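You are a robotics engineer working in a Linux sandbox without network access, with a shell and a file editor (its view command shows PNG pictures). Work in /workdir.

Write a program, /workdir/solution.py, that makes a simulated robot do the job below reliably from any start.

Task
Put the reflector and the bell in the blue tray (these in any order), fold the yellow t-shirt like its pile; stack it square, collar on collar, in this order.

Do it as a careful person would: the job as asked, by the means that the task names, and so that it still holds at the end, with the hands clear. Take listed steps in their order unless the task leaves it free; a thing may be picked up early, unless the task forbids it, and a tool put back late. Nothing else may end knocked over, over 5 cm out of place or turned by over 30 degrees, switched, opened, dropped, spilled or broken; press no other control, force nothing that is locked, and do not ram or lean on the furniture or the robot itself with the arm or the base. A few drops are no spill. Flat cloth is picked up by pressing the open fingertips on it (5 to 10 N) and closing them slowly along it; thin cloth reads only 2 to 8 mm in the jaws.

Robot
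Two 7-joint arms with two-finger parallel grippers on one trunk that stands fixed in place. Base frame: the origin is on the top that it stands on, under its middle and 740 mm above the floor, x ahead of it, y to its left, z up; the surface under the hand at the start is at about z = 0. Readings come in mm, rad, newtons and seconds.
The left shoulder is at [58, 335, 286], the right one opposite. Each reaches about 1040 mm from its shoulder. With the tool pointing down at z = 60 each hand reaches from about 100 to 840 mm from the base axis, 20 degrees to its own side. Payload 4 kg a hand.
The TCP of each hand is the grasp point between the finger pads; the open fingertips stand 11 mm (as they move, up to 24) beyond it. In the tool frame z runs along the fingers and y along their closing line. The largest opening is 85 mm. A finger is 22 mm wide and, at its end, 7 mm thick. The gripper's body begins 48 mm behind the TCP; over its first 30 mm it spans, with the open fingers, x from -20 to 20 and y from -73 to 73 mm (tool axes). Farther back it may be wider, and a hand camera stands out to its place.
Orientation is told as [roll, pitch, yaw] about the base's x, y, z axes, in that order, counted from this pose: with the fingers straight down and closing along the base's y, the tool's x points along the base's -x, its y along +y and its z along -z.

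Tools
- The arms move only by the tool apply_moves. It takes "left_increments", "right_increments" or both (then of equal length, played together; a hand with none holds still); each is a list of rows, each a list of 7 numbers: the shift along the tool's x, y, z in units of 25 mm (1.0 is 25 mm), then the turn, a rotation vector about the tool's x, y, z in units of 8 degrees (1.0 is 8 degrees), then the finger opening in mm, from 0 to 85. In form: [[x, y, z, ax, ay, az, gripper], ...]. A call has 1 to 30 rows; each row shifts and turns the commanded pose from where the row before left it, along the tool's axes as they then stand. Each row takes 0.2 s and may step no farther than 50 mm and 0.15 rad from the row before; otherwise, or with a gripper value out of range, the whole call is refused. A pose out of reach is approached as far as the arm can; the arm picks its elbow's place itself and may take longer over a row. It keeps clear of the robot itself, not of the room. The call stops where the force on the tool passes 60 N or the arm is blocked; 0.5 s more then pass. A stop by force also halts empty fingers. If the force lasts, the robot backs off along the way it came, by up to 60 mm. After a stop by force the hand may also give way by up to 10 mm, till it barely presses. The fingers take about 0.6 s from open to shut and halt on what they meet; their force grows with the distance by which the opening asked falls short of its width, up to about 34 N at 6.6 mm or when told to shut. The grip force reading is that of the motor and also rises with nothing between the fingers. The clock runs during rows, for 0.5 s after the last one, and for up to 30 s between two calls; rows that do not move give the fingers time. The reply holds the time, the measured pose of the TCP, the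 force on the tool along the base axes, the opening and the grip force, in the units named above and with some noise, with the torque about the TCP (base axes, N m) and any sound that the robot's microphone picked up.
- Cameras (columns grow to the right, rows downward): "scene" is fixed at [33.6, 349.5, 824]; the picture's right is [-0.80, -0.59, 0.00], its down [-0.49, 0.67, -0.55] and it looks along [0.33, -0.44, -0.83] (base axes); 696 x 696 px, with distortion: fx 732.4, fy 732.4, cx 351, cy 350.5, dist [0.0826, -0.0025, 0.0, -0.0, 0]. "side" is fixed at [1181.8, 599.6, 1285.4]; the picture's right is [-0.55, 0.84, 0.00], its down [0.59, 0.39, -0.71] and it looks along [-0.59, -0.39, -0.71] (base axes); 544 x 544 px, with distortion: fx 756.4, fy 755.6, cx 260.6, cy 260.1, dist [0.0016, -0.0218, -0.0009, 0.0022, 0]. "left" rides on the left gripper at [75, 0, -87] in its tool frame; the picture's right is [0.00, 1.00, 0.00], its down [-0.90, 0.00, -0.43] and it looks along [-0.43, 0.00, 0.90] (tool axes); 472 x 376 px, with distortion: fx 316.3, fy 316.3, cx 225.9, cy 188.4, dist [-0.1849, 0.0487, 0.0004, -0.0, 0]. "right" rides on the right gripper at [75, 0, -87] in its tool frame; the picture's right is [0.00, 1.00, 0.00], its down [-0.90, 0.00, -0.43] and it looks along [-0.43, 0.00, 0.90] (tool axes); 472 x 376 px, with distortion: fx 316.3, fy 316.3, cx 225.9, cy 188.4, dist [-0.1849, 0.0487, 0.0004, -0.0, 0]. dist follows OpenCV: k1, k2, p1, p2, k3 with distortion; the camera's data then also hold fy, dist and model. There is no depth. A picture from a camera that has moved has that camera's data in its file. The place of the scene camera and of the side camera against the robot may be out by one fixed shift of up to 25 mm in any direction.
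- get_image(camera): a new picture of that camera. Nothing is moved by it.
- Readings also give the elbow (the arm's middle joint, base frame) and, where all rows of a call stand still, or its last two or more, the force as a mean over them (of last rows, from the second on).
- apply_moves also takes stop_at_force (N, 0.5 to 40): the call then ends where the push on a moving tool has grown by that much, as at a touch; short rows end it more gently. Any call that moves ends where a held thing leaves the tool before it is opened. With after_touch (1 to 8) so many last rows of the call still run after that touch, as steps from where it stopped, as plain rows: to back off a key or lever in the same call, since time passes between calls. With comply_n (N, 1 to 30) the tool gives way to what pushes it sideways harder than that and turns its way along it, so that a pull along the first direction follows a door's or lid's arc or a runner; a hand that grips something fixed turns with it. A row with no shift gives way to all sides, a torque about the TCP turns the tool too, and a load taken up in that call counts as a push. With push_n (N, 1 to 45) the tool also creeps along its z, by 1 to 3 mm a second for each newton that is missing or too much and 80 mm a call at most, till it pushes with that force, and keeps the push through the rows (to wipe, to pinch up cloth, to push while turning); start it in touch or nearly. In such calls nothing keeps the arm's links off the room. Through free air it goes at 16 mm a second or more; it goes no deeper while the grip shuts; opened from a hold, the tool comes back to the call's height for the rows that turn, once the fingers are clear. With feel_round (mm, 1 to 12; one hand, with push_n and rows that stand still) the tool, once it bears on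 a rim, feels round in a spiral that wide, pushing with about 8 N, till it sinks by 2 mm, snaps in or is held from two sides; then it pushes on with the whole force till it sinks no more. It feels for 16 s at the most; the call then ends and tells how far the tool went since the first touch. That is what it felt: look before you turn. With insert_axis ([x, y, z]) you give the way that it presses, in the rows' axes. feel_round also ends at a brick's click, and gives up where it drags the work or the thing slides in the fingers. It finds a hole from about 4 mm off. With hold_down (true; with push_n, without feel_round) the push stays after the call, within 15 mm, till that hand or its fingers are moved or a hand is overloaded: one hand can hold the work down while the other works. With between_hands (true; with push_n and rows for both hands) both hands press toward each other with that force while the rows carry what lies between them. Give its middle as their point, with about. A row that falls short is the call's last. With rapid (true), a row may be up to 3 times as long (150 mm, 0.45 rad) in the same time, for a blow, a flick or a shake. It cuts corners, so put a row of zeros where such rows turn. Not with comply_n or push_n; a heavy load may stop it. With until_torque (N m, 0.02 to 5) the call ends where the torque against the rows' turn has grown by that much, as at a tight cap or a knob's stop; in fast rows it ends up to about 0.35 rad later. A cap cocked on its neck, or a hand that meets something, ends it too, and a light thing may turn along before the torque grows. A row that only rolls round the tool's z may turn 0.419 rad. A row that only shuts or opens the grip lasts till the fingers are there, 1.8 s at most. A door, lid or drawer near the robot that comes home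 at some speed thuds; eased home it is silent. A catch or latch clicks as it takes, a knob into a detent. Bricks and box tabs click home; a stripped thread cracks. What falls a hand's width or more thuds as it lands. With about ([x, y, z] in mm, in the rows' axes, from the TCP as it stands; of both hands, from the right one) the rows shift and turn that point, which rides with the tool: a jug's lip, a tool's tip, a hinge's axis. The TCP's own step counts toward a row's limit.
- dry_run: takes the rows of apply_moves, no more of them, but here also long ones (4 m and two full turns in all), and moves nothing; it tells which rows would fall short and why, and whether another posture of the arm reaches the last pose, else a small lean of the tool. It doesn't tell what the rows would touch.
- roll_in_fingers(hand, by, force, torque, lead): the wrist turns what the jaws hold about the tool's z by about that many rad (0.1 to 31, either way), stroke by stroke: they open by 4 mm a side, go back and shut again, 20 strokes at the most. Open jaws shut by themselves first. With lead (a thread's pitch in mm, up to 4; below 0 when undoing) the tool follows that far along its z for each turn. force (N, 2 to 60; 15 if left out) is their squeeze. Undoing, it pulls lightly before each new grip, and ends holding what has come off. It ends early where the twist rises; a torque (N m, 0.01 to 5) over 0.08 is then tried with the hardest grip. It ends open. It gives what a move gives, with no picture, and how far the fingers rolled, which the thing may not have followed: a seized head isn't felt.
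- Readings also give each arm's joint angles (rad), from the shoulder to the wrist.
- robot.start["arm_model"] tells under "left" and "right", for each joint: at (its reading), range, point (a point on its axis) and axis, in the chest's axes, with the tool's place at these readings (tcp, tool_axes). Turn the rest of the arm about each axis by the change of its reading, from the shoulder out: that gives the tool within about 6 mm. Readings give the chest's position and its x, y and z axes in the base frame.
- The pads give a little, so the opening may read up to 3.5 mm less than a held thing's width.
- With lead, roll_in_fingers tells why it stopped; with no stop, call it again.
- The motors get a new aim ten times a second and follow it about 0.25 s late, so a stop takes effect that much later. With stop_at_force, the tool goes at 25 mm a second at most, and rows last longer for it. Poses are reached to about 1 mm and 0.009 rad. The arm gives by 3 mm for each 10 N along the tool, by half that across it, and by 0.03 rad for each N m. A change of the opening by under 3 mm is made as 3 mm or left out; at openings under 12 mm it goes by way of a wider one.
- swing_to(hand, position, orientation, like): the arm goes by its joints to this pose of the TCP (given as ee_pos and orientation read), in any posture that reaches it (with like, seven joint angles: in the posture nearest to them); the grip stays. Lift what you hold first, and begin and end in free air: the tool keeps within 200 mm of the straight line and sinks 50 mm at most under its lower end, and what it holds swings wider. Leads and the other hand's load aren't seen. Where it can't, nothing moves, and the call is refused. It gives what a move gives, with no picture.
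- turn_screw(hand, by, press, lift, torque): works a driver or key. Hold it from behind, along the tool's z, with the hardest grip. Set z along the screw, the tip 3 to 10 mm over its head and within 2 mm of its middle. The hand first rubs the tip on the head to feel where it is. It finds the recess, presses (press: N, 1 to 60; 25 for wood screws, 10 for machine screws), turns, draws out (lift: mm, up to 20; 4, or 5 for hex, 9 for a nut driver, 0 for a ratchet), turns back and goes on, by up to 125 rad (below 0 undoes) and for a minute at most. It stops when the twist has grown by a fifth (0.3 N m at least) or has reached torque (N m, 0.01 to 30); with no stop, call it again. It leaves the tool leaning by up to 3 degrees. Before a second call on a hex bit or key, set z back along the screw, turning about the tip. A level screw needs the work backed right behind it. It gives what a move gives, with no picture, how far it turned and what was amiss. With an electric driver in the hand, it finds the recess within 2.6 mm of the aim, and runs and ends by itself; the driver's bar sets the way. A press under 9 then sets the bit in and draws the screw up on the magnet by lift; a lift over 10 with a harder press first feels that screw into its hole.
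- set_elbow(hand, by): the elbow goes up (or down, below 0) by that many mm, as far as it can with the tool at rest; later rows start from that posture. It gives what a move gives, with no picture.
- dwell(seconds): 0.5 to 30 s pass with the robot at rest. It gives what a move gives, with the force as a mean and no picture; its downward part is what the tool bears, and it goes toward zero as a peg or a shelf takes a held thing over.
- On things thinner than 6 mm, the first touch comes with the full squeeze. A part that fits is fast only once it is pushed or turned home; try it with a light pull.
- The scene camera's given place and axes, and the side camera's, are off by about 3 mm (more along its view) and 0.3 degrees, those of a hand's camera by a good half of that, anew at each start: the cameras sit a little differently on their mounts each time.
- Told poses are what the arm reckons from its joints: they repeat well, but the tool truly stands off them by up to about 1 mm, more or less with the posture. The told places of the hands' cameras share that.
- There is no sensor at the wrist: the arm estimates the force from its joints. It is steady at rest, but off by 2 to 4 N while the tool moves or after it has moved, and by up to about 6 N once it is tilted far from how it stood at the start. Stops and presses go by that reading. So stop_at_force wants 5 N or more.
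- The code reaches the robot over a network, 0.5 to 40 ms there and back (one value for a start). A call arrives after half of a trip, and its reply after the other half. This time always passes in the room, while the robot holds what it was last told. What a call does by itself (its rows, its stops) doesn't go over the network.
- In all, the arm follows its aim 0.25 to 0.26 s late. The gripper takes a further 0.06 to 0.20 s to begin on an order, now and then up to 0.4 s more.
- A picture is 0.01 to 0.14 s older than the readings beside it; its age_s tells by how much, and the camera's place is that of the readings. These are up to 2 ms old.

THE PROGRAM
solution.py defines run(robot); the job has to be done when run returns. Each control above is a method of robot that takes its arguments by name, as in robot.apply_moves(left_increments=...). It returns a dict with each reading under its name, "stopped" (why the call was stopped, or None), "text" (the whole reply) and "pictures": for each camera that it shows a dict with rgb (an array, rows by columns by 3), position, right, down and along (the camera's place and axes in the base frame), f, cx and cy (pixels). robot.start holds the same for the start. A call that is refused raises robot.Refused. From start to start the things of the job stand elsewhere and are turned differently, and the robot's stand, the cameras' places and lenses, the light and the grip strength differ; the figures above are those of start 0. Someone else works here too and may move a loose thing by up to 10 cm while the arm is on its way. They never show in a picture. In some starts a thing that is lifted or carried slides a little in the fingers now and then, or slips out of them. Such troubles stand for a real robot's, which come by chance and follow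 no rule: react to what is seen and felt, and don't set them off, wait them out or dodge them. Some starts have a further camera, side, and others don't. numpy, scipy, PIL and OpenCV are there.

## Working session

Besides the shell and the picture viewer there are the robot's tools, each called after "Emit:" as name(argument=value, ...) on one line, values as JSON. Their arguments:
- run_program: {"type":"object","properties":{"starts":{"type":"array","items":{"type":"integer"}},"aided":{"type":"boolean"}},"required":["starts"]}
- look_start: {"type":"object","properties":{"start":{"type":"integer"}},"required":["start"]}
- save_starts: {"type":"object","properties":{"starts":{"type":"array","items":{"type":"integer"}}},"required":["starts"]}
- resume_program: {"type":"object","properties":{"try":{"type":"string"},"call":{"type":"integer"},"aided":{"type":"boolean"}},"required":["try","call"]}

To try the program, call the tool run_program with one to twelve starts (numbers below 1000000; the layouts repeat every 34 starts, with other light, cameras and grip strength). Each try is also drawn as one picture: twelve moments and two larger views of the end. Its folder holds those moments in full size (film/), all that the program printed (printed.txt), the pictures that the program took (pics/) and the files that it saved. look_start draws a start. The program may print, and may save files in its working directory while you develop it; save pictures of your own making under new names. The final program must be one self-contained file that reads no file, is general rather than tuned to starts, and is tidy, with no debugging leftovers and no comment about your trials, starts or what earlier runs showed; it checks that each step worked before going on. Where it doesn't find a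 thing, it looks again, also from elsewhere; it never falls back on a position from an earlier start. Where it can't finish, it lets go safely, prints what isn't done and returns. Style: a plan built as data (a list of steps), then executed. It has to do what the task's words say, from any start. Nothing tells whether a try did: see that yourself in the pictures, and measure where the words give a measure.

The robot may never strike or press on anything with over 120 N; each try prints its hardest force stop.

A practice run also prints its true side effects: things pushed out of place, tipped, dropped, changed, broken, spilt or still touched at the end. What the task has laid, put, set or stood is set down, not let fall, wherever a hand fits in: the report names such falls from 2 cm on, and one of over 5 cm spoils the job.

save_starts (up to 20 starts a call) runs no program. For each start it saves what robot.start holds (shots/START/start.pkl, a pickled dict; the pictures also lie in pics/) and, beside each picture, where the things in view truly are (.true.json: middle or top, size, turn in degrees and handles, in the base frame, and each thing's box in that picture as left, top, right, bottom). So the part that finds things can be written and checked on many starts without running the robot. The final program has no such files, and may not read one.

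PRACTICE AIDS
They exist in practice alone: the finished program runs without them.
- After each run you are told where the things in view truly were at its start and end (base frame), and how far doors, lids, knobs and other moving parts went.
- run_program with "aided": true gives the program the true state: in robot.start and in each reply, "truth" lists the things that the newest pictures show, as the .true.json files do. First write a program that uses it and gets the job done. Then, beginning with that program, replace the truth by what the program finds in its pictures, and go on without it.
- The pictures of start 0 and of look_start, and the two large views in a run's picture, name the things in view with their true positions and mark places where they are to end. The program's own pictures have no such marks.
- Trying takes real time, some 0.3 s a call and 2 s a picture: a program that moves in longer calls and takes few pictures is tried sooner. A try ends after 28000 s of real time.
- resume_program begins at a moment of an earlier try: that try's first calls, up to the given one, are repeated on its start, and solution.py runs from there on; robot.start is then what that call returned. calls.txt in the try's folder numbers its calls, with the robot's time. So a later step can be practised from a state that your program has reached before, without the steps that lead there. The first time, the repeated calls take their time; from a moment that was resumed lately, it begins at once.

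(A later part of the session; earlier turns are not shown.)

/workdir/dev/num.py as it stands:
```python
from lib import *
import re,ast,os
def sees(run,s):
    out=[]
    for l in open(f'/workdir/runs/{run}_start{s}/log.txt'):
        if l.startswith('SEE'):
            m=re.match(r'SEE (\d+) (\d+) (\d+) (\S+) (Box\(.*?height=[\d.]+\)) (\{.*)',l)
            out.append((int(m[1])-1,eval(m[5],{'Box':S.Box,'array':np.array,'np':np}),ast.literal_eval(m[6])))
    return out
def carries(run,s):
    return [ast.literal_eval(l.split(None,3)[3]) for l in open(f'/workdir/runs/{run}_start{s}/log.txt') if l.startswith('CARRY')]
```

```bash
cd /workdir; cat src/f_scene.py src/g_cloth.py
```

```text
# ---------------------------------------------------------------- the scene and the small things

FINDERS = {"tray": (find_tray, 120.0), "pile": (find_pile, 165.0),
           "reflector": (find_reflector, 70.0), "bell": (find_bell, 70.0)}
# The overview: for each picture the hands' (bearing outward in degrees, radius, lean outward in degrees).
OVERVIEW = [{"left": (50, 400, 10), "right": (50, 400, 10)}, {"left": (0, 430, 20), "right": (0, 430, 20)},
            {"left": (-45, 450, 0)}]
SMALL_THINGS = ("reflector", "bell")
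CARRY_HEIGHT, TRAY_FLOOR, TRAY_SLOTS = 50.0, 4.0, (38.0, -38.0)


def resting_on(pose):
    """The pose in which a leaning fingertip's lower edge is where the middle of the tip was."""
    return pose + [*(6 * pose[4:]), 7 * np.sin(np.linalg.norm(pose[4:])), 0, 0, 0]


class Scene:
    """The arms and all that has been seen on the table."""

    def __init__(self, robot):
        self.arms = Arms(robot)
        self.sheet = Sheet((-250, -1150), (1050, 1150), 3.5)
        self.views, self.fixed, self.things = [], [], {}
        self.table = self.seen = self.shirt = self.place = self.frame = self.cloth = None
        self.held = []          # where the hands last let go of the shirt
        self.stacked = None     # the packet's place while it lies on the pile

    def note(self, name, box):
        self.things[name] = box
        self.arms.limits.boxes = self.fixed + [box for name, box in self.things.items() if name in ("tray", "pile")]

    def map_table(self):
        self.table, self.fixed, self.seen = table_map(self.views, self.sheet)
        rear = -np.sign(across(heading(self.table.angle))[0]) * (self.table.width / 2 + 500)
        self.fixed.append(Box(self.table.point(0.0, rear), self.table.angle, 4000.0, 1000.0, 2000.0))

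    def spot(self, name, views, sheet):
        allowed = self.table.distance(sheet.xy) < (-22 if name == "bell" else 10)
        return next(filter(None, (FINDERS[name][0](view, sheet, allowed) for view in views)), None)

    def places_to_search(self, near):
        """Patches that cover the table within reach: first those not seen yet, then those near a place."""
        places = self.sheet.xy[::70, ::70].reshape(-1, 2)
        reach = np.min([np.linalg.norm(places - SHOULDER[hand][:2], axis=1) for hand in HANDS], 0)
        places = places[(self.table.distance(places) < 60) & (places[:, 0] > 100) & (reach < 850)]
        if near is not None:
            return places[np.argsort(np.linalg.norm(places - near, axis=1))]
        return places[np.argsort(self.sheet.read(cv2.blur(self.seen.astype(np.float32), (70, 70)), places))]

    def locate(self, name, hands=HANDS):
        """Measure a thing from close by; search the table if it is not where it was last seen."""
        radius, guess = FINDERS[name][1], self.things.get(name)
        places, views = iter(self.places_to_search(guess and guess.middle)), []
        for _ in range(16):
            if guess is None:
                place = next(places, None)
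                if place is None:
                    break
                self.views.append(look_at(self.arms, disc(place, 230), avoid=views))
                self.map_table()
                guess = self.spot(name, self.views[-1:], self.sheet)
                continue
            views.append(look_at(self.arms, disc(guess.middle, radius), hands=hands, avoid=views))
            box = self.spot(name, views[-1:], Sheet.around(guess.middle, radius + 130, 1.5))
            if box and np.linalg.norm(box.middle - guess.middle) < 30:
                self.note(name, box)
                return box
            guess = box
        raise Setback(f"the {name} was not found")


def overview(scene):
    """Bring the arms into their working posture and take pictures of the whole table."""
    arms = scene.arms
    arms.go_home()
    scene.views = []
    for stands in OVERVIEW:
        arms.travel({hand: from_polar(hand, [SIDE[hand] * np.radians(angle), radius, 450, 0, np.radians(lean), 0])
                     for hand, (angle, radius, lean) in stands.items()}, dict.fromkeys(HANDS, OPEN))
        scene.views += [snap(arms, hand) for hand in stands]


def survey(scene):
    """Find the table and the things on it."""
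    overview(scene)
    scene.map_table()
    for name in FINDERS:
        box = scene.spot(name, [Mosaic(scene.views), *scene.views], scene.sheet)
        if box:
            scene.note(name, box)
    scene.locate("pile")
    scene.shirt = spot_shirt(scene)


def spot_shirt(scene):
    """The box round the largest yellow cloth beside the pile."""
    xy = scene.sheet.xy
    loose = (scene.things["pile"].distance(xy) > 25) & (scene.table.distance(xy) < 30)
    parts = blobs(Colours(*Mosaic(scene.views).top(scene.sheet, 20.0)).yellow & loose, scene.sheet, 9000)
    return enclosing_box(xy[parts[0]], 110.0) if parts else None


def finger_room(middle, closing, opening, boxes):
    """The least distance from the two opened fingers to the boxes."""
    frame = Box(np.asarray(middle)[:2], closing, 0, 0)
    aside, along = np.meshgrid([-11, 0, 11], np.outer([1, -1], opening / 2 + np.array([0, 14])))
    return min((box.distance(frame.point(along, aside)).min() for box in boxes), default=np.inf)


def plan_pick(scene, name):
    """The hand, its opening and its poses (take, lift, carry, set down) for putting a thing in the tray."""
    thing, tray = scene.things[name], scene.things["tray"]
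    heap = [scene.shirt] if scene.shirt else []
    others = [box for other, box in scene.things.items() if other != name] + heap
    slot = max((tray.point(along) for along in TRAY_SLOTS),
               key=lambda slot: min([box.distance(slot) for box in others if box is not tray] + [60]))
    grips = ([(90, thing.width), (0, thing.length)] if name == "reflector"
             else [(degrees, thing.width) for degrees in (90, 70, 110, 50, 130)])
    points = np.array([at_height(thing.middle, 3), at_height(thing.middle, CARRY_HEIGHT),
                       at_height(slot, CARRY_HEIGHT), at_height(slot, 3 + TRAY_FLOOR)])
    limits, options = Limits(scene.fixed + heap + [scene.things["pile"]], scene.arms.limits.missed), []
    for (rank, (degrees, width)), hand, flip in itertools.product(enumerate(grips), HANDS, (False, True)):
        closing, opening = thing.angle + np.radians(degrees), min(width + 28, OPEN)
        turn = wrap(tray.angle + np.pi / 2 - closing, np.pi)
        turn -= flip * np.sign(turn) * np.pi
        track = Track(points, closing, 400, 1e4, turn * np.array([0, 0, 1, 1]), rolls=0.0)
        poses, cost = orient({hand: track}, limits)
        cost += over(width - 45) / 5 + rank + abs(turn)
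        cost += 3 * over(6 - finger_room(thing.middle, closing, opening, others))
        options.append((cost, hand, opening, width, np.array([resting_on(pose) for pose in poses[hand]])))
    cost, *choice = min(options, key=lambda option: option[0])
    if cost > 3 * TOO_TIGHT:
        raise Setback(f"the {name} is out of reach")
    return choice


def lower(arms, hand, pose, force):
    """Go down to a pose or until something is touched; tells how far above the pose the hand ended."""
    arms.add({hand: pose})
    arms.play(exact=False, stop_at_force=force)
    return arms.pose[hand][2] - pose[2]


def in_tray(scene, name):
    thing = scene.things.get(name)
    return thing is not None and scene.things["tray"].distance(thing.middle) < -15


def put_in_tray(scene, name):
    arms = scene.arms
    scene.locate("tray")
    scene.locate(name)
    if in_tray(scene, name):
        return
    hand, opening, width, (take, lift, carry, put) = plan_pick(scene, name)
    above = raised(take, 85)
    arms.travel({hand: above, OTHER[hand]: arms.aside(OTHER[hand], [above, take, carry])}, {hand: OPEN})
    view = snap(arms, hand)
    now = scene.spot(name, [view], Sheet.around(take[:2], 150, 1.5))
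    slant = np.linalg.norm(view.position[:2] - take[:2]) / view.position[2]
    if now and np.linalg.norm(now.middle - scene.things[name].middle) > 9 + 16 * slant:
        scene.note(name, now)
        raise Setback(f"the {name} has moved")
    arms.add({hand: lift}, {hand: opening})
    arms.play()
    if lower(arms, hand, take, 10) > 6:
        raise Setback(f"the fingers came down on something beside the {name}")
    arms.add(grips={hand: 0.0})
    arms.add(grips={hand: 0.0})
    arms.play()
    held = arms.width(hand)
    if abs(held - width) > 12:
        raise Setback(f"the {name} is not in the fingers")
    arms.add({hand: lift}, step=25)
    arms.add({hand: carry}, step=30)
    arms.play()
    if abs(arms.width(hand) - held) > 8:
        raise Setback(f"the {name} slipped out")
    if lower(arms, hand, raised(put, -4), 7) > 26:
        arms.add({hand: carry})
        arms.add({hand: lift}, step=30)
        arms.play()
        lower(arms, hand, raised(take, -4), 7)
        raise Setback(f"the way into the tray was not free for the {name}")
    scene.note(name, Box(put[:2], 0.0, *BELL_SIZE))
    arms.add(grips={hand: min(held + 14, OPEN)}, rows=2)
    arms.add({hand: raised(put, 80)}, step=25)
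    arms.play()
    scene.locate("tray")
    scene.locate(name)
    if not in_tray(scene, name):
        raise Setback(f"the {name} is not in the tray")


def let_go(arms):
    """Set down whatever the hands hold, right where they are, and lift them clear."""
    arms.pose = arms.measured()
    holding = [hand for hand in HANDS if arms.grip[hand] < 1 and arms.width(hand) > 1]
    if holding:
        arms.add({hand: raised(arms.pose[hand], min(60 - arms.pose[hand][2], 0)) for hand in holding}, step=25)
        arms.play(exact=False, stop_at_force=8)
        for hand in holding:
            lower(arms, hand, resting_on(raised(arms.pose[hand], 4 - arms.pose[hand][2])), 7)
    arms.add(grips={hand: min(arms.width(hand) + 24, OPEN) for hand in HANDS if arms.grip[hand] < 30}, rows=2)
    arms.lift(HANDS, 120, step=25)
# ---------------------------------------------------------------- seeing the shirt

# A spread shirt, measured from the middle of its hem as (toward the collar, aside).
SHIRT_LENGTH, BODY_HALF, ARMPIT, CUFF = 432.0, 158.0, 250.0, (332.0, 228.0)
SHIRT_AREA = 145000.0
# The collar's seam is an arc round the neck, with these half axes (down the chest, aside).
COLLAR_SEAM, NECK_TO_PRINT = (60.0, 55.0), 146.0


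@dataclass
class Corner:
    place: np.ndarray
    inward: np.ndarray
    angle: float        # between the edges right at the corner
    wide_angle: float   # between the edges a hand's width away

    def inside(self, depth):
        return self.place + depth * self.inward


def count_near(corners, places):
    return sum(any(np.linalg.norm(corner.place - place) < 60 for place in places) for corner in corners)


def grown(box, margin):
    return Box(box.middle, box.angle, box.length + 2 * margin, box.width + 2 * margin, box.height)


def cover(box, view, sheet, z):
    """The cells of the plane at height z in which a picture shows a box."""
    corners = box.corners() - view.position[:2]
    levels = [view.position[:2] + corners * (view.position[2] - z) / (view.position[2] - h) for h in (0, box.height)]
    cells = (np.concatenate(levels) - sheet.low) / sheet.cell
    return cv2.fillConvexPoly(np.zeros(sheet.shape, np.uint8), cv2.convexHull(cells[:, ::-1].astype(np.int32)), 1) > 0


class Cloth:
    """The largest yellow cloth in the pictures, as it lies at height z; the pile is left out."""

    def __init__(self, views, middle, z, pile=None):
        self.sheet = sheet = Sheet.around(middle, 420, 2.0)
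        self.colours = colours = Colours(*Mosaic(views).top(sheet, z))
        yellow = smoothed(colours.yellow, 1.0)
        for view in views if pile else []:
            yellow &= ~cover(grown(pile, 5), view, sheet, z)
        parts = blobs(ndimage.binary_opening(yellow, iterations=2), sheet, 12000)
        if not parts:
            raise Setback("the shirt is not in sight")
        self.mask = parts[0]
        self.area = self.mask.sum() * sheet.cell ** 2
        self.box = enclosing_box(sheet.xy[self.mask], 110.0)
        self.distances = signed_distance(self.mask, sheet)
        line = max(cv2.findContours(self.mask.astype(np.uint8), cv2.RETR_EXTERNAL, cv2.CHAIN_APPROX_NONE)[0], key=len)
        self.edge = evenly(sheet.place(np.concatenate([line, line[:1]])[:, 0, ::-1]), 3.0)
        self.hidden = 3.0 * (sheet.read(cv2.erode(colours.seen.astype(np.uint8), np.ones((5, 5))), self.edge) < 1).sum()

    def distance(self, xy):
        return self.sheet.read(self.distances, xy, 100.0)

    def corners(self):
        """The places where the outline turns outward sharply."""
        edge = ndimage.gaussian_filter1d(self.edge, 0.8, axis=0, mode="wrap")
        back, ahead, far_back, far_ahead = (unit(np.roll(edge, steps, 0) - edge) for steps in (11, -11, 35, -35))
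        inward = unit(back + ahead)
        angle, wide = (np.arccos(np.clip((a * b).sum(1), -1, 1)) for a, b in ((back, ahead), (far_back, far_ahead)))
        angle = np.where(self.distance(edge + 8 * inward) < 0, angle, np.pi)
        sharpest = (angle < np.radians(135)) & (angle == ndimage.minimum_filter1d(angle, 13, mode="wrap"))
        return [Corner(self.edge[k], inward[k], angle[k], wide[k]) for k in np.flatnonzero(sharpest)]

    def far_corners(self, held):
        """Pairs of corners, the sharpest and farthest apart first; those just held come late."""
        return sorted(itertools.combinations(self.corners(), 2), key=lambda pair: (
            40 * (pair[0].angle + pair[1].angle) - np.linalg.norm(pair[0].place - pair[1].place)
            + 170 * count_near(pair, held)))

    def hem(self, held):
        """Two square corners with a straight edge as long as the hem between them, or None."""
        fits = []
        for pair in itertools.combinations(self.corners(), 2):
            width = np.linalg.norm(pair[0].place - pair[1].place)
            bulge = np.abs(self.distance(np.linspace(pair[0].place, pair[1].place, 20))).max()
            skew = sum(abs(angle - np.pi / 2) for corner in pair for angle in (corner.angle, corner.wide_angle))
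            misfit = bulge + 15 * skew + over(2 * BODY_HALF - width) / 6 + over(width - 2 * BODY_HALF - 10)
            fits.append((misfit + 5 * count_near(pair, held) ** 2, pair))
        misfit, pair = min(fits, key=lambda fit: fit[0], default=(np.inf, None))
        return pair if misfit < 60 and self.area > 0.35 * SHIRT_AREA else None

    def spread_frame(self, guess, table):
        """Where a flat shirt lies near a guess (the hem's middle, the collar's way), or None."""
        body = evenly(np.array([(ARMPIT - 50, -BODY_HALF), (0, -BODY_HALF), (0, BODY_HALF), (ARMPIT - 50, BODY_HALF)]), 10)
        place, misfit = fit_outline(self.sheet, self.mask, body, [*guess.middle, guess.angle])
        frame = Box(place[:2], place[2], 0, 0)
        shoulders = frame.point(np.array([340, 340, 375]), np.array([-95, 95, 0]))
        covered = (self.distance(shoulders) < 0) | (table.distance(shoulders) > 0)
        near = np.linalg.norm(frame.middle - guess.middle) < 70 and abs(frame.angle - guess.angle) < 0.25
        whole = covered.all() and self.area > 0.8 * SHIRT_AREA
        return frame if near and whole and np.percentile(np.abs(misfit), 85) < 14 else None

    def corners_at(self, places):
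        corners = self.corners()
        return [min(corners, key=lambda corner: np.linalg.norm(corner.place - place)) for place in places]

    def shows_print(self, frame):
        chest = Box(frame.point(SHIRT_LENGTH - NECK_TO_PRINT), frame.angle, 170, 170).distance(self.sheet.xy) < 0
        return (print_mask(self.colours, self.mask, self.sheet) & chest).sum() * self.sheet.cell ** 2 > 120

    def ends(self, frame, half_width):
        """Between which distances along a frame's axis the cloth lies."""
        along, aside = frame.local(self.edge).T
        along = along[np.abs(aside) < half_width]
        if len(along) < 10:
            raise Rumpled("the shirt does not lie where it was laid")
        return np.median(along[along < (along.min() + along.max()) / 2]), along.max()

    def sides(self, frame, low, high):
        """For each side of a frame's axis (1 is its left), how far out the cloth ends between two distances along it."""
        along, aside = frame.local(self.sheet.xy[self.mask]).T
        bands = [aside[np.abs(along - middle) < 3] for middle in np.linspace(low, high, 5)]
        if not all(len(band) for band in bands):
            raise Rumpled("the shirt does not lie where it was laid")
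        return {side: np.median([(side * band).max() for band in bands]) for side in (1, -1)}


def find_front(view, pile):
    """Where the neck and the middle of the print lie on the pile, from its middle; None if the print is hidden."""
    sheet = Sheet.around(pile.middle, 220, 1.5)
    colours = Colours(*view.top(sheet, pile.height + 20))
    cloth = ndimage.binary_fill_holes(colours.yellow) & (pile.distance(sheet.xy) < 40)
    printed = print_mask(colours, cloth, sheet)
    if printed.sum() * sheet.cell ** 2 < 300:
        return None
    chest = pile.local(sheet.xy[printed]).mean(0)
    dark = cv2.GaussianBlur(colours.light, (0, 0), 2.5) - colours.light
    dark = cv2.GaussianBlur(np.clip(dark, -0.04, 0.04) * ndimage.binary_erosion(cloth, iterations=4), (0, 0), 1.0)
    seam = heading(np.radians(np.arange(115, 246, 3))) * COLLAR_SEAM
    necks = chest + np.array(list(itertools.product(NECK_TO_PRINT + np.arange(-18, 19, 1.5), np.arange(-45, 46, 1.5))))
    match = sheet.read(dark, pile.point(*np.moveaxis(necks[:, None] + seam, -1, 0))).mean(1)
    return necks[match.argmax()], chest
```

```bash
cd /workdir; cat src/h_fold.py
```

```text
# ---------------------------------------------------------------- planning the shirt's moves

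# The folded shirt is a little narrower at the hem, so that the lower half stays hidden under the chest.
PACKET_LENGTH, HEM_HALF, SHOULDER_HALF = 229.0, 82.0, 88.0
EDGE_INSET, CORNER_INSET, HEM_STRETCH, HEM_DROP = 3.0, 8.0, 10.0, 420.0
CUFF_SPAN, CUFF_DROP, SHOULDER_DROP = 415.0, 345.0, 400.0
FLAP_SHIFT = 8.0        # both sides are put down this far to the left of their mirror images
FOLD_BEND = 8.0         # how much length the round of the fold takes from each half
PINCH_HEIGHT = 1.0
# Edges of several layers are scooped up: one finger pins them a bite from the edge, the other comes from outside.
STRIP_BITE, PACKET_BITE, SCOOP_START = 26.0, 32.0, 22.0
PACKET_GRIP = 60.0


def lay_way(end, axis, length, laid):
    """The way that lays hanging cloth out along an axis, moving against it and dragging the cloth a little."""
    taut = min(laid - 60, 0.75 * length)
    steps = [(laid + 35, length + 10), (laid - 0.4 * taut, length - 0.4 * taut), (laid - taut, length - taut + 5),
             (6, 16), (0, 10)]
    return np.array([at_height(end + along * axis, z) for along, z in steps])


def hang_tracks(pinches, span, last_span, way, axis):
    """Both hands lift their pinches (left, right), draw them apart, and follow the way side by side."""
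    middle, line = np.mean(pinches, 0), pinches[0] - pinches[1]
    turn = wrap(bearing(across(axis)) - bearing(line))
    lifted = 0.3 * middle + 0.7 * way[1, :2]
    rise = ((middle, PINCH_HEIGHT), (middle, 90), (lifted, 220), (lifted, 225), ((lifted + way[0, :2]) / 2, way[0, 2] + 25))
    middles = np.concatenate([[at_height(xy, z) for xy, z in rise], way])
    turns = turn * np.array([0, 0, 0.4, 0.4, 0.7] + [1] * len(way))
    first = np.linalg.norm(line)
    spans = np.array([first, first, min(first + 20, span), *[span] * 4, *[last_span] * 3])
    offsets = np.column_stack([heading(bearing(line) + turns) * spans[:, None] / 2, 0 * spans])
    return {hand: Track(middles + SIDE[hand] * offsets, bearing(across(line)), 20, 8, turns) for hand in HANDS}


def arc_track(start, end, height, insist, drawback=0.0):
    """A pinch that is carried over in an arc, as when turning a page."""
    angles = np.linspace(0, np.pi, 5)
    xy = start + np.outer(1 - np.cos(angles), end - start) / 2
    z = np.linspace(PINCH_HEIGHT, height, 5) + 0.375 * np.linalg.norm(end - start) * np.sin(angles)
    return Track(np.column_stack([xy, z]), bearing(end - start), insist, 25, drawback=drawback)


def either_way(tracks):
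    """The ways to share one or two tracks out to the hands."""
    return [dict(zip(hands, tracks)) for hands in (HANDS, HANDS[::-1])]


def easiest(options, limits):
    """The paths, the cost and the tracks of the best of several sets of tracks."""
    rated = [(*orient(tracks, limits), tracks) for tracks in options]
    return min(rated, key=lambda result: result[1] + max(track.drawback for track in result[2].values()))


def side_track(frame, side, along, aside, line, drawback=0.0):
    """The arc that mirrors a place on one side of the shirt in a line along it."""
    end = side * (2 * line - aside) + FLAP_SHIFT
    return arc_track(frame.point(along, side * aside), frame.point(along, end), 12, 10, drawback=drawback)


def hem_tracks(frame, side, start, edge):
    """Arcs for the side's edge: best from the hem's corner, else from farther up."""
    return [side_track(frame, side, start + 15 + farther, edge - EDGE_INSET, HEM_HALF + 8, farther / 10)
            for farther in (0, 25, 50)]


def sleeve_track(frame, side, along, aside):
    """A sleeve that does not lie stretched out has slack, and so is drawn farther over."""
    return side_track(frame, side, along, aside, SHOULDER_HALF + 12 - np.clip(CUFF[1] - aside, 0, 45) / 4)


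def half_tracks(frame, length, pinches):
    """The arcs that turn the narrow strip's hem over toward the shoulders; at their end the bite falls forward."""
    line = length - PACKET_LENGTH - FOLD_BEND
    leans = np.outer([0, 0, 0, 0.5, 1], -0.5 * heading(frame.angle))
    return [replace(arc_track(frame.point(along, aside), frame.point(2 * line - along, aside), 28, 30), leans=leans,
                    closing=frame.angle - 0.2 * np.sign(aside), opening=STRIP_BITE + SCOOP_START + 3,
                    scoop=heading(frame.angle - 0.8 * np.sign(aside))) for along, aside in pinches]


def transfer_tracks(packet, goal, flip, short):
    """Lift the packet by its fold, hang it over the goal's collar end, or short of it, and lay it front up.

    The boxes point to the collar, and their height is that of the surface under the packet.
    """
    length = packet.length - PACKET_BITE
    lifts = [(PACKET_BITE, PINCH_HEIGHT), (PACKET_BITE + 35, 110), (150, length + 60)]
    touch = packet.length / 2 - short
    end = min(touch - length + 5, PACKET_BITE - packet.length / 2)
    lay = [(-60, length + 45), (touch - 40, length + 40), (touch, length + 15), (touch - 12, length - 18),
           (end + 0.62 * length, 0.7 * length), (end + 0.25 * length, 0.34 * length), (end, 16)]
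    turns = wrap(goal.angle + flip * np.pi - packet.angle) * np.repeat([0, 1], [len(lifts), len(lay)])
    leans = np.outer(np.arange(len(turns)) >= len(turns) - 2, 0.6 * heading(goal.angle))
    tracks = {}
    for hand in HANDS:
        aside = PACKET_GRIP * SIDE[hand] * np.sign(np.cos(packet.angle))
        points = [at_height(packet.point(along - packet.length / 2, aside), packet.height + z) for along, z in lifts]
        points += [at_height(goal.point(along, -aside if flip else aside), goal.height + z) for along, z in lay]
        tracks[hand] = Track(np.array(points), packet.angle, 100, 150, turns, leans, rolls=2.0, drawback=short / 2,
                             opening=PACKET_BITE + SCOOP_START, scoop=heading(packet.angle))
    return tracks


def room(scene, xy):
    """The distance from places on the table to the nearest thing or part of the robot."""
    feet = np.array([(0, 0), SHOULDER["left"][:2], SHOULDER["right"][:2]])
    return np.min([box.distance(xy) for box in scene.arms.limits.boxes]
                  + [np.linalg.norm(xy - foot, axis=-1) - 55 for foot in feet], 0)


def awkward(xy, hands=HANDS):
    """A rough measure of how far the hands have to lean to get to places on the table."""
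    reach = [np.linalg.norm(xy - SHOULDER[hand][:2], axis=-1) for hand in hands]
    return np.min([(over(280 - r) / 85) ** 2 + (over(r - 660) / 85) ** 2 for r in reach], 0)


def frames_to_try(scene, rough_cost, count):
    """The frames (middle, angle) that a rough cost finds best, no two of them alike."""
    grid = np.array(list(itertools.product(np.arange(90, 700, 12), np.arange(-700, 701, 14),
                                           np.radians(np.arange(-45, 46, 5)))))
    grid = grid[(scene.table.distance(grid) < -20) & (room(scene, grid[:, :2]) > 15)]

    def at(points):
        return grid[:, None, :2] + turned(np.array(points, float)[None], grid[:, 2:])

    cost, found = rough_cost(at) + (grid[:, 2] / 0.4) ** 2, []
    left = cost.copy()
    for _ in range(count):
        best = left.argmin()
        found.append((cost[best], Box(grid[best, :2], grid[best, 2], 0, 0)))
        left[np.linalg.norm((grid - grid[best]) * [1.5, 1, 200], axis=1) < 45] = np.inf
    return found


def choose_frame(scene):
    """Where to spread the shirt for folding: the middle of its hem and the direction of its collar."""
    body = [(SHIRT_LENGTH, 0), *itertools.product(np.linspace(0, 370, 9), np.linspace(-BODY_HALF, BODY_HALF, 7))]
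    hem, cuffs = mirrored([(0, BODY_HALF)]), mirrored([CUFF])

    def rough_cost(at):
        cost = (over(22 - room(scene, at(body))) / 8).max(1) ** 2
        cost += (over(45 - room(scene, at(hem))) / 15).sum(1) + (over(30 - room(scene, at(cuffs))) / 18).sum(1)
        cost += ((over(scene.table.distance(at(hem)) + 30) / 6) ** 2).sum(1)
        cost += ((over(scene.table.distance(at(cuffs)) + 25) / 14) ** 2).sum(1)
        cost += (over(scene.table.distance(at(body))).max(1) / 45) ** 2
        cost += sum(awkward(at([(0, SIDE[hand] * BODY_HALF), (SHIRT_LENGTH, SIDE[hand] * BODY_HALF)]), [hand]).sum(1)
                    for hand in HANDS)
        return cost

    def full_cost(frame):
        axis = heading(frame.angle)
        way = lay_way(frame.point(15), axis, HEM_DROP, HEM_DROP)[[0, 2, 4]]
        lay = {hand: Track(way + at_height(SIDE[hand] * BODY_HALF * across(axis), 0), frame.angle, 20, 8)
               for hand in HANDS}
        moves = [[lay], either_way(half_tracks(frame, SHIRT_LENGTH, mirrored([(STRIP_BITE, HEM_HALF - 20)])))]
        moves += [either_way([hem_tracks(frame, side, 0, BODY_HALF)[1], sleeve_track(frame, side, *np.subtract(CUFF, 12))])
                  for side in (1, -1)]
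        return sum(easiest(options, scene.arms.limits)[1] for options in moves) / 3

    return min(frames_to_try(scene, rough_cost, 5), key=lambda found: found[0] + full_cost(found[1]))[1]


def opening_tracks(scene, pinches, span, drop):
    """Lift two corners, draw them apart, and lay the shirt out in a free lane, its lower edge away from the robot."""
    frame = scene.place
    far = next(along for along in range(390, 0, -10) if along < 240
               or scene.table.distance(frame.point(along, np.array([BODY_HALF, -BODY_HALF]))).max() < -55)
    near = max(far - drop, 50)
    lane = np.arange(near - 10, near + 190, 20)
    left, right = (next(aside for aside in range(140, 300, 8) if aside > 270
                        or room(scene, frame.point(lane, side * aside)).min() < 35) for side in (1, -1))
    last = min(span, left + right)
    offset = np.clip(0, last / 2 - right, left - last / 2)
    way = lay_way(frame.point(near, offset), heading(frame.angle), drop, far - near)
    return hang_tracks(pinches, span, last, way, heading(frame.angle))


def spreading_tracks(scene, pinches):
    """Hang the shirt by its hem, held taut so that it does not roll over, and lay it out in its place."""
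    axis, span = heading(scene.place.angle), 2 * (BODY_HALF - CORNER_INSET)
    way = lay_way(scene.place.point(15), axis, HEM_DROP, HEM_DROP)
    tracks = hang_tracks(pinches, span + HEM_STRETCH, span + HEM_STRETCH, way, axis)
    for hand, track in tracks.items():
        track.points[-1, :2] -= SIDE[hand] * (HEM_STRETCH - 4) / 2 * across(axis)
    return tracks


def crosswise_tracks(scene, pinches, side):
    """Hang the shirt by its hem and set it down with the hem turned by a right angle."""
    axis, span = side * across(heading(scene.place.angle)), 2 * (BODY_HALF - CORNER_INSET)
    way = lay_way(scene.place.point(185) - 70 * axis, axis, HEM_DROP, 130)
    return hang_tracks(pinches, span, span, way, axis)
```

```bash
cd /workdir; cat src/i_steps.py src/j_plan.py; cat dev/hooks.py dev/x7.py dev/build.sh dev/ed.py
```

```text
# ---------------------------------------------------------------- handling the shirt

def backed_off(pose, distance):
    return pose - np.concatenate([distance * tool_axes(pose)[:, 2], np.zeros(3)])


def holding(arms, hands):
    return [hand for hand in hands if 0.8 < arms.width(hand) < 22]


def work_fingers(arms, poses, openings, scoops):
    """Append rows that set the openings in turn; the hands sway by a hair, so that no row waits for the fingers."""
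    for opening, sway in itertools.product(openings, (1.2, 0.0)):
        arms.add({hand: opened(pose, opening, scoops[hand]) + [*(sway * heading(pose[3])), 0, 0, 0, 0]
                  for hand, pose in poses.items()}, dict.fromkeys(poses, float(opening)))


def pinch(arms, poses, opening, scoops):
    """Press the open fingertips on the cloth and close them slowly along it; returns the hands that hold it."""
    starts = {hand: opened(pose, opening, scoops[hand]) for hand, pose in poses.items()}
    arms.pose = arms.measured()
    arms.add({hand: raised(pose, 14) for hand, pose in starts.items()})
    arms.play()
    arms.add(starts, rows=2)
    work_fingers(arms, poses, [*np.arange(opening, 12, -7), 0], scoops)
    arms.play()
    for _ in range(3):
        stuck = [hand for hand in poses if arms.width(hand) > 14]
        if stuck:
            arms.add({hand: raised(arms.pose[hand], 2) for hand in stuck}, rows=3)
            arms.play()
    return holding(arms, poses)


def release(arms, hands):
    work_fingers(arms, {hand: arms.pose[hand] for hand in hands}, [34, 34], dict.fromkeys(hands, (0, 0)))
    arms.add({hand: backed_off(arms.pose[hand], 40) for hand in hands}, step=20)
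    arms.lift(hands, max(arms.pose[hand][2] for hand in hands) + 50)


def follow_holding(arms, paths, step):
    """Follow paths that begin where the hands are; if the cloth slips out of one, go to their nearer end."""
    held = holding(arms, paths)
    arms.follow(paths, step)
    if arms.play(exact=False) and holding(arms, paths) == held:
        return True
    off = sum(np.linalg.norm(path[:, :3] - arms.pose[hand][:3], axis=1) for hand, path in paths.items())
    reached = off.argmin()
    if holding(arms, paths):
        arms.follow({hand: path[reached::-1] if 2 * reached < len(off) - 1 else path[reached:]
                     for hand, path in paths.items()}, step)
        arms.play()
    return False


def draw_apart(arms, paths, step):
    """Lift the cloth and widen the hands' distance until it is taut; returns the rest of the paths, no wider."""
    spans = np.linalg.norm(paths["left"][:, :2] - paths["right"][:, :2], axis=1)
    if spans[3] - spans[2] < 15:
        return paths
    if not follow_holding(arms, {hand: path[:3] for hand, path in paths.items()}, step):
        return None
    arms.add({hand: path[3] for hand, path in paths.items()})
    taut = not arms.play(exact=False, stop_at_force=7)
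    span = np.linalg.norm(arms.pose["left"][:2] - arms.pose["right"][:2]) - 12 if taut else np.inf
    narrower = np.zeros_like(paths["left"])
    narrower[:, :2] = over(spans - span)[:, None] / 2 * unit(paths["left"][:, :2] - paths["right"][:, :2])
    return {hand: (path - SIDE[hand] * narrower)[3:] for hand, path in paths.items()}


def carry_cloth(scene, options, step=ROW_SHIFT, hang=False, enough=2):
    """Pinch the cloth, carry it along the easiest of the tracks and let go; tells whether it came along."""
    arms = scene.arms
    paths, cost, tracks = easiest(options, arms.limits)
    if cost > 1.5 * TOO_TIGHT:
        raise Setback("the shirt is out of reach")
    opening, goals = max(track.opening for track in tracks.values()), {}
    for hand, path in paths.items():
        path[0] = resting_on(path[0])
        above = in_free_air(raised(opened(path[0], opening, tracks[hand].scoop), 20), path[0, 2] + 70)
        goals[hand] = eased(hand, above, arms.limits)
    resting = {OTHER[hand]: arms.aside(OTHER[hand], paths[hand]) for hand in paths if len(paths) == 1}
    arms.travel({**resting, **goals}, dict.fromkeys(paths, opening))
    scene.cloth = None
    pinched = pinch(arms, {hand: path[0] for hand, path in paths.items()}, opening,
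                    {hand: track.scoop for hand, track in tracks.items()})
    carried = len(pinched) >= min(enough, len(paths))
    if carried:
        rest = draw_apart(arms, paths, step) if hang else paths
        carried = rest is not None and follow_holding(arms, rest, step)
    scene.held = [arms.pose[hand][:2] for hand in paths]
    release(arms, paths)
    return carried


def see_shirt(scene, z=5.0):
    """Look at the shirt where it is expected, and from elsewhere until all of its outline has been seen."""
    views, attempts = [], iter(range(5))
    while scene.cloth is None:
        if next(attempts, None) is None:
            raise Setback("the shirt is not in sight")
        if scene.shirt is None:
            overview(scene)
            scene.shirt = spot_shirt(scene)
            continue
        outline = grown(scene.shirt, 25).corners()
        points = evenly(np.concatenate([outline, outline[:1]]), 90)
        points = scene.shirt.middle + 0.9 * (points - scene.shirt.middle)
        try:
            views.append(look_at(scene.arms, np.column_stack([points, 0 * points[:, 0]]), nearest=400, avoid=views))
            cloth = Cloth(views, scene.shirt.middle, z, scene.things["pile"])
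        except Setback:
            scene.shirt = None
            continue
        scene.shirt = cloth.box
        if cloth.hidden < 10 or len(views) > 2:
            scene.cloth = cloth
    return scene.cloth


def expect(scene, frame, low, high, half_width):
    scene.shirt = Box(frame.point((low + high) / 2), frame.angle, high - low, 2 * half_width, 110.0)


def within_reach(scene, cloth, wished, depth=2.0):
    """The place on the cloth nearest to a wished one where the fingers find table and room."""
    places = cloth.sheet.xy[cloth.distances < -depth]
    places = places[(scene.table.distance(places) < -12) & (room(scene, places) > 20)]
    if not len(places):
        raise Setback("the shirt cannot be reached")
    nearest = places[np.linalg.norm(places - wished, axis=1).argmin()]
    return wished if np.linalg.norm(nearest - wished) < cloth.sheet.cell else nearest


def hem_pinches(scene, cloth, corners):
    """Where to take the hem by two corners, in their order."""
    line = unit(corners[0].place - corners[1].place)
    inward = across(line) * np.sign(across(line) @ (corners[0].inward + corners[1].inward))
    return [within_reach(scene, cloth, corner.place + EDGE_INSET * inward - sign * CORNER_INSET * line)
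            for corner, sign in zip(corners, (1, -1))]


def left_first(scene, corners):
    return sorted(corners, key=lambda corner: -scene.place.local(corner.place)[1])


def turn_over(scene, cloth):
    """Swap the hands on the hem, by way of setting it down crosswise, and spread the shirt on its other face."""
    pinches = hem_pinches(scene, cloth, cloth.corners_at(scene.frame.point(0, np.array([BODY_HALF, -BODY_HALF]))))
    if carry_cloth(scene, [crosswise_tracks(scene, pinches, side) for side in (1, -1)], hang=True):
        expect(scene, scene.place, 20, 350, 170)
        cloth = see_shirt(scene)
        swapped = cloth.corners_at(scene.held[::-1])
        if count_near(swapped, scene.held) == 2:
            carry_cloth(scene, [spreading_tracks(scene, hem_pinches(scene, cloth, swapped))], hang=True)


def transfer(scene, packet, goal, flip, enough=2):
    """Carry the packet to a place, and note whether it lies on the pile then; tells whether all went as planned."""
    options = [transfer_tracks(packet, goal, flip, short) for short in (-25, 0, 25)]
    carried = carry_cloth(scene, options, step=35, enough=enough)
    pile, (left, right) = scene.things["pile"], scene.held
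    scene.stacked = None
    if pile.distance((left + right) / 2) < 20:
        axis = across(unit(left - right)) * -np.sign(np.cos(pile.angle))
        middle = (left + right) / 2 + (packet.length / 2 - PACKET_BITE) * axis
        scene.shirt, scene.stacked = None, Box(middle, bearing(axis), packet.length, packet.width, pile.height)
    return carried


def take_off_pile(scene):
    """Bring the packet back to the table, and let it fall open by lifting its shoulders."""
    place = scene.place
    if not transfer(scene, scene.stacked, Box(place.point(220), place.angle + np.pi, 0, 0), flip=False, enough=1):
        scene.shirt = scene.stacked = None
        return
    expect(scene, place, 90, 350, 110)
    cloth = see_shirt(scene, 14.0)
    along = place.local(cloth.edge)[:, 0].min() + 28
    pinches = [within_reach(scene, cloth, place.point(along, 68 * SIDE[hand]), 6) for hand in HANDS]
    span = np.linalg.norm(pinches[0] - pinches[1]) + 8
    carry_cloth(scene, [opening_tracks(scene, pinches, span, SHOULDER_DROP)], hang=True)
    expect(scene, place, 0, SHIRT_LENGTH, BODY_HALF)


def spread_shirt(scene):
    """Lay the shirt out flat, front down: first by two far corners, to free the hem, then by the hem."""
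    scene.place = scene.place or choose_frame(scene)
    if scene.stacked:
        take_off_pile(scene)
    for _ in range(9):
        cloth = see_shirt(scene)
        scene.frame = cloth.spread_frame(scene.place, scene.table)
        if scene.frame and not cloth.shows_print(scene.frame):
            return
        hem = cloth.hem(scene.held)
        if scene.frame:
            turn_over(scene, cloth)
        elif hem:
            carry_cloth(scene, [spreading_tracks(scene, hem_pinches(scene, cloth, left_first(scene, hem)))], hang=True)
        else:
            corners = sorted(cloth.far_corners(scene.held)[0], key=lambda corner: -corner.place[1])
            pinches = [within_reach(scene, cloth, corner.inside(14)) for corner in corners]
            carry_cloth(scene, [opening_tracks(scene, pinches, CUFF_SPAN, CUFF_DROP)], hang=True)
        expect(scene, scene.place, 0, SHIRT_LENGTH, CUFF[1])
    raise Setback("the shirt does not lie flat")


def sleeve_pinch(scene, side):
    """The place (along, aside) nearest to the tip of a sleeve that sticks out, or None."""
    places = scene.cloth.sheet.xy[scene.cloth.distances < -9]
    local = scene.frame.local(places) * [1, side]
    free = ((scene.table.distance(places) < -16) & (room(scene, places) > 38)
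            & (local[:, 0] > 250) & (local[:, 1] > SHOULDER_HALF + 22))
    return local[free][(local[free] @ [0.7, 1.0]).argmax()] if free.any() else None


def fold_side(scene, side):
    """Fold one side of the shirt, with its sleeve, over onto the back; again, if a part stays out."""
    frame = scene.frame
    for _ in range(4):
        cloth = see_shirt(scene, 7.0)
        edge, sleeve = cloth.sides(frame, 20, 60)[side], sleeve_pinch(scene, side)
        sleeves = [] if sleeve is None else [sleeve_track(frame, side, *sleeve)]
        if edge > HEM_HALF + 35:
            hems = hem_tracks(frame, side, cloth.ends(frame, 70)[0], edge)
            carry_cloth(scene, [shared for hem in hems for shared in either_way(sleeves + [hem])], step=35)
        elif sleeves:
            carry_cloth(scene, either_way(sleeves), step=35)
        else:
            return
    raise Rumpled("the shirt's side does not stay folded")


def collar_end(scene, frame):
    """How far along the frame the collar ends; where it hangs over the table's edge, a part is out of sight."""
    end = scene.cloth.ends(frame, 75)[1]
    return max(end, SHIRT_LENGTH - 10) if scene.table.distance(frame.point(end)) > 5 else end


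def fold_half(scene):
    """Bring the hem up toward the shoulders."""
    frame, cloth = scene.frame, see_shirt(scene, 7.0)
    low, high = cloth.sides(frame, 25, 90), cloth.sides(frame, 290, 350)
    if not (135 < low[1] + low[-1] < 200 and 155 < high[1] + high[-1] < 208):
        raise Rumpled("the folded sides do not leave the width of the pile")
    hem, chest = (frame.point(along, (sides[1] - sides[-1]) / 2)
                  for along, sides in ((cloth.ends(frame, 50)[0], low), (320, high)))
    scene.frame = frame = Box(hem, bearing(chest - hem), 0, 0)
    length = collar_end(scene, frame)
    edge = frame.local([within_reach(scene, cloth, frame.point(6, side * ((low[1] + low[-1]) / 2 - 24))) for side in (1, -1)])
    tracks = half_tracks(frame, length, edge + [STRIP_BITE - 6, 0])
    if not carry_cloth(scene, either_way(tracks)):
        raise Setback("the hem did not come along")
    expect(scene, frame, length - PACKET_LENGTH - 20, length + 20, SHOULDER_HALF + 20)


def stack(scene):
    """Turn the packet over onto the pile, collar on collar."""
    frame, cloth = scene.frame, see_shirt(scene, 14.0)
    fold, end = cloth.ends(frame, 50)[0], collar_end(scene, frame)
    aside = frame.local(cloth.sheet.xy[cloth.mask])[:, 1]
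    if abs(end - fold - PILE_SIZE[0]) > 30 or np.ptp(aside) > PILE_SIZE[1] + 35:
        raise Rumpled("the packet does not have the size of the pile")
    packet = Box(frame.point((fold + end) / 2, aside.mean()), frame.angle, end - fold, 2 * SHOULDER_HALF)
    if not transfer(scene, packet, scene.locate("pile"), flip=True) and not scene.stacked:
        raise Setback("the packet did not come along")


def inspect_stack(scene):
    """How far the shirt's neck and chest are off their places, and how far any part juts out over the pile."""
    pile = scene.things["pile"]
    views = [look_at(scene.arms, disc(pile.point(0, aside), 200), nearest=420) for aside in (60, -60)]
    fronts = [front for front in (find_front(view, pile) for view in views) if front]
    if not fronts:
        raise Rumpled("the shirt on the pile does not show its front")
    neck, chest = np.mean(fronts, 0) - [(pile.length / 2, 0), (pile.length / 2 - NECK_TO_PRINT, 0)]
    outline = Cloth(views, pile.middle, pile.height).edge
    return neck, chest, pile.distance(outline).max()


def square_up(scene):
    """Check that the shirt lies square on the pile; if it is only out of place, lift it and lay it anew."""
    for tries_left in (2, 1, 0):
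        neck, chest, jut = inspect_stack(scene)
        if abs(neck[1]) < 17 and np.abs(chest).max() < 17 and jut < 16:
            return
        if not tries_left:
            raise Rumpled("the shirt does not lie square on the pile")
        laid, pile = scene.stacked, scene.things["pile"]
        skew = (neck[1] - chest[1]) / NECK_TO_PRINT
        goal = Box(laid.middle - turned(chest * [0.7, 0.7], np.array(pile.angle)), laid.angle - 0.6 * skew, 0, 0, pile.height)
        if not transfer(scene, laid, goal, flip=False) and not scene.stacked:
            raise Rumpled("the shirt has come off the pile")


def keep_in_tray(scene):
    """Make sure that the small things have stayed in the tray."""
    for name in SMALL_THINGS:
        put_in_tray(scene, name)


def clear_hands(scene):
    scene.arms.go_home()
# ---------------------------------------------------------------- the plan

@dataclass
class Step:
    aim: str
    action: callable
    arguments: tuple = ()
    needs_shape: bool = False   # whether the step builds on the shape that the shirt was given before


SPREAD = Step("spread the shirt out, front down", spread_shirt)
PLAN = [
    Step("look over the table", survey),
    *(Step(f"put the {name} in the tray", put_in_tray, (name,)) for name in SMALL_THINGS),
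    SPREAD,
    Step("fold the shirt's left side in", fold_side, (1,), needs_shape=True),
    Step("fold the shirt's right side in", fold_side, (-1,), needs_shape=True),
    Step("fold the shirt in half", fold_half, needs_shape=True),
    Step("stack the shirt on its pile", stack, needs_shape=True),
    Step("have the shirt lie square on its pile", square_up, needs_shape=True),
    Step("check the things in the tray", keep_in_tray),
    Step("take the hands clear", clear_hands),
]
TRIES_PER_STEP, FRESH_STARTS = 4, 4


def carry_out(scene, step):
    """Try a step until it has worked; returns what kept it from working, or None."""
    problem = None
    for _ in range(TRIES_PER_STEP):
        try:
            return step.action(scene, *step.arguments)
        except Setback as setback:
            problem = setback
        with contextlib.suppress(Setback):
            let_go(scene.arms)
        if isinstance(problem, Rumpled) and step.needs_shape:
            break
    return problem


def run(robot):
    scene, index, fresh_starts = Scene(robot), 0, 0
    while index < len(PLAN):
        step = PLAN[index]
        problem = carry_out(scene, step)
        if not problem:
            index += 1
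        elif step.needs_shape and fresh_starts < FRESH_STARTS:
            index, fresh_starts = PLAN.index(SPREAD), fresh_starts + 1
        else:
            print(f"Stopped, as {problem}. Not done:", "; ".join(step.aim for step in PLAN[index:-1]))
            with contextlib.suppress(Setback):
                clear_hands(scene)
            return
    print("The job is done.")
# ---- experiment
import os, time, pickle
START=int(os.getcwd().split('start')[-1]); VAR=START//34
LOG=open('log.txt','w')
def log(*a): print(*a,file=LOG,flush=True)
_call=Arms.call
def call(self,control,**k):
    t0=time.time(); _call(self,control,**k); r=self.reading
    dev=[np.round(np.linalg.norm(posture(h,pose_from_reading(h,r))[2][14]-r[h+'_elbow'])) for h in HANDS]
    log(self.robot.n,control,'t %.1f real %.0f'%(r['time'],time.time()-t0),r['stopped'],[(h[0],r[h+'_ee_pos'],r[h+'_ft_force'],r[h+'_gripper_width']) for h in HANDS],'elb',*dev)
    if 'reach' in r['text'] or 'block' in str(r['stopped']): log('   TEXT',repr([l for l in r['text'].split('\n') if 'reach' in l or 'short' in l]),[r[h+'_joint angles'] for h in HANDS])
Arms.call=call
TRUTH={}
class Rob:
    def __init__(s,r): s.r=r; s.start=r.start; s.Refused=r.Refused; s.n=0; s.note(r.start)
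    def note(s,x):
        for t in x.get('truth',[]):
            if not (t['name'].startswith('folded') and t['centre'][2]<20): TRUTH[t['name']]=t
    def __getattr__(s,n):
        def f(**k):
            x=getattr(s.r,n)(**k); s.note(x); s.n+=1; return x
        return f
_snap=snap; VIEWS=[]
def snap(arms,hand,*a,**k):
    v=_snap(arms,hand,*a,**k); VIEWS.append(v)
    pickle.dump(dict(v.__dict__,hand=hand,truth=dict(TRUTH)),open('v%03d.pkl'%len(VIEWS),'wb')); log('VIEW',len(VIEWS),hand); return v
_see=see_shirt
def see_shirt(scene,*a,**k):
    c=_see(scene,*a,**k); log('SEE',len(VIEWS),scene.arms.robot.n,round(c.area),c.hidden,scene.frame or scene.place,TRUTH.get('yellow t-shirt',{})); return c
_easiest=easiest
_carry=carry_cloth
def carry_cloth(scene,options,*a,**k):
    p,c,_=_easiest(options,scene.arms.limits)
    log('CARRY',scene.arms.robot.n,round(c,1),{h:np.round(np.r_[q[0,:3],np.degrees(q[0,3:]),q[-1,:3],np.degrees(q[-1,3:])]).tolist() for h,q in p.items()})
    D=lambda v: v.__dict__ if isinstance(v,Box) else v
    pickle.dump(dict(table=D(scene.table),shirt=D(scene.shirt),frame=D(scene.frame),place=D(scene.place),fixed=[b.__dict__ for b in scene.fixed],things={n:b.__dict__ for n,b in scene.things.items()}),open('state%03d.pkl'%scene.arms.robot.n,'wb'))
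    r=_carry(scene,options,*a,**k); log('CARRIED',r)
    if not r: print('LOST',end=' ')
    return r
_pinch=pinch
def pinch(arms,poses,*a,**k):
    r=_pinch(arms,poses,*a,**k); print([arms.width(h) for h in poses],end=' '); return r
PACKET_BITE=(32.,44.)[VAR%2]
_see2=see_shirt
def see_shirt(scene,*a,**k): return scene.cloth or _see2(scene,*a,**k)
_fh=follow_holding
def shirt(): T=TRUTH.get('yellow t-shirt',{}); return {k:T.get(k) for k in ('neck','own_corners','top_z')}
def follow_holding(arms,paths,step):
    n=len(next(iter(paths.values())))
    if step!=35 or n!=10 or 'truth' not in arms.robot.start: return _fh(arms,paths,step)
    a=0
    for b in (4,9):
        if not _fh(arms,{h:p[a:b+1] for h,p in paths.items()},step): log('LOSTAT',b); return False
        a=b
        if b==4: arms.robot.get_image(camera='scene')
        arms.robot.get_image(camera='left'); log('HANG',arms.robot.n,b,{**shirt(),**{h:np.round(arms.measured()[h],2).tolist() for h in HANDS}})
    return True
def inspect(scene):
    pile=scene.things['pile']
    views=[look_at(scene.arms,disc(pile.point(a,b),170),nearest=400) for a,b in ((90,80),(-90,-80))]
    fronts=[f for f in (find_front(v,pile) for v in views) if f]
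    neck,chest=np.mean(fronts,0)-[(pile.length/2,0),(pile.length/2-NECK_TO_PRINT,0)] if fronts else np.zeros((2,2))
    log('INSPECT',len(VIEWS),np.round(neck),np.round(chest),shirt(),TRUTH.get('folded yellow t-shirt')); print('| neck',np.round(neck),'chest',np.round(chest),end=' ')
    return neck,chest
def nudge(scene,along,aside,shift,opening):
    arms,pile=scene.arms,scene.things['pile']
    pts=np.array([at_height(pile.point(along,aside+s),pile.height+6) for s in (0,shift)])
    track=Track(pts,pile.angle if opening else pile.angle+np.pi/2,30 if opening else 3,1e3,np.array([0,shift/170]),rolls=0.)
    paths,cost,_=easiest([{h:track} for h in HANDS],arms.limits); (hand,path),=paths.items()
    log('NUDGE',arms.robot.n,cost,hand,shift,opening,path.round(2).tolist())
    arms.travel({hand:eased(hand,raised(path[0],75),arms.limits),OTHER[hand]:arms.aside(OTHER[hand],path)},{hand:opening})
    arms.add({hand:raised(path[0],35)}); arms.play()
    h=lower(arms,hand,path[0],5); log('LOWER',h)
    arms.add({hand:arms.pose[hand]},rows=3); arms.add({hand:raised(path[1],h)},step=6); arms.play(exact=False,push_n=4)
    arms.lift([hand],150,step=25)
def square_up(scene):
    neck,chest=inspect(scene)
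    d=-np.sign(neck[1]+1e-6)*max(abs(neck[1]),18)
    nudge(scene,50,neck[1]*.7+np.sign(d)*52,d,(0.,50.)[VAR//2%2]); inspect(scene)
for st in PLAN:
    if st.action.__name__=='square_up': st.action=square_up
PLAN[-2:]=PLAN[-1:]
_co=carry_out
def carry_out(scene,step):
    f=step.action
    def g(*a):
        try: return f(*a)
        except Setback as e: print('SETBACK',f.__name__,e); log('SETBACK',type(e).__name__,e); raise
    log('STEP',step.aim); return _co(scene,Step(step.aim,g,step.arguments,step.needs_shape))
_run=run
def run(robot):
    _run(Rob(robot)); log('END',len(VIEWS),TRUTH)
FRESH_STARTS=0; TRIES_PER_STEP=3
#!/bin/bash
# usage: build.sh extra.py [src files glob]
cd /workdir; out=solution.py; : > $out
for f in ${SRC:-src/*.py} "$@"; do cat $f >> $out; printf '\n\n' >> $out; done
python3 - <<'P'
s=open('/workdir/solution.py').read().rstrip()+'\n'; open('/workdir/solution.py','w').write(s); compile(s,'solution.py','exec'); print(len(s.splitlines()),'lines')
P
def sub(f,a,b):
    f='/workdir/src/'+f; s=open(f).read(); assert s.count(a)==1,(f,a,s.count(a)); open(f,'w').write(s.replace(a,b))
def between(f,a,b,new):
    f='/workdir/src/'+f; s=open(f).read(); i=s.index(a); j=s.index(b,i) if b else len(s); open(f,'w').write(s[:i]+new+s[j:])
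```

```bash
cd /workdir/dev; cat ins.py; ls ../; ls ../runs 2>/dev/null | tail -3; ls -d ../*021* ../*/*021* 2>/dev/null
```

```text
# ins.py RUN starts: the inspection views (first view of each inspection) in the true pile's frame
from num import *
from final import pile_truth,crop
run=sys.argv[1]; W=int(os.environ.get('W',330)); ims=[]; which=[int(k) for k in os.environ.get('K','0').split(',')]
for s in sys.argv[2:]:
    V=views(run,s); p=pile_truth(V,s)
    I=[int(l.split()[1])-2 for l in open(f'/workdir/runs/{run}_start{s}/log.txt') if l.startswith('INSPECT')]
    ks=[k+j for k in I for j in (0,1)]
    for w in which:
        if w>=len(ks): continue
        v=V[ks[w]]; T=v.truth['yellow t-shirt']; im,to=crop(v,p,58.,W,170); cv2.polylines(im,[to(p.corners())],True,(0,255,0),1)
        for c in T['own_corners'][:2]: cv2.circle(im,tuple(map(int,to(np.array(c)))),3,(255,0,0),-1)
        text(im,f"{s}.{w} top {T['top_z']:.0f}",s=.5); ims.append(im)
        print(s,w,'neck',(p.local(T['neck'])-[114.5,0]).round(),'corners',p.local(np.array(T['corners'])).round().astype(int).tolist(),'size',T.get('size'))
show(ims,int(os.environ.get('C',5)),W,W)
dev
pics
runs
shots
solution.py
src
src_v12
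src_v13
src_v17
src_v18
start0
view
021_start449
021_start457
021_start461
../runs/021_start340
../runs/021_start353
../runs/021_start362
../runs/021_start376
../runs/021_start382
../runs/021_start402
../runs/021_start413
../runs/021_start418
../runs/021_start434
../runs/021_start449
../runs/021_start457
../runs/021_start461
```

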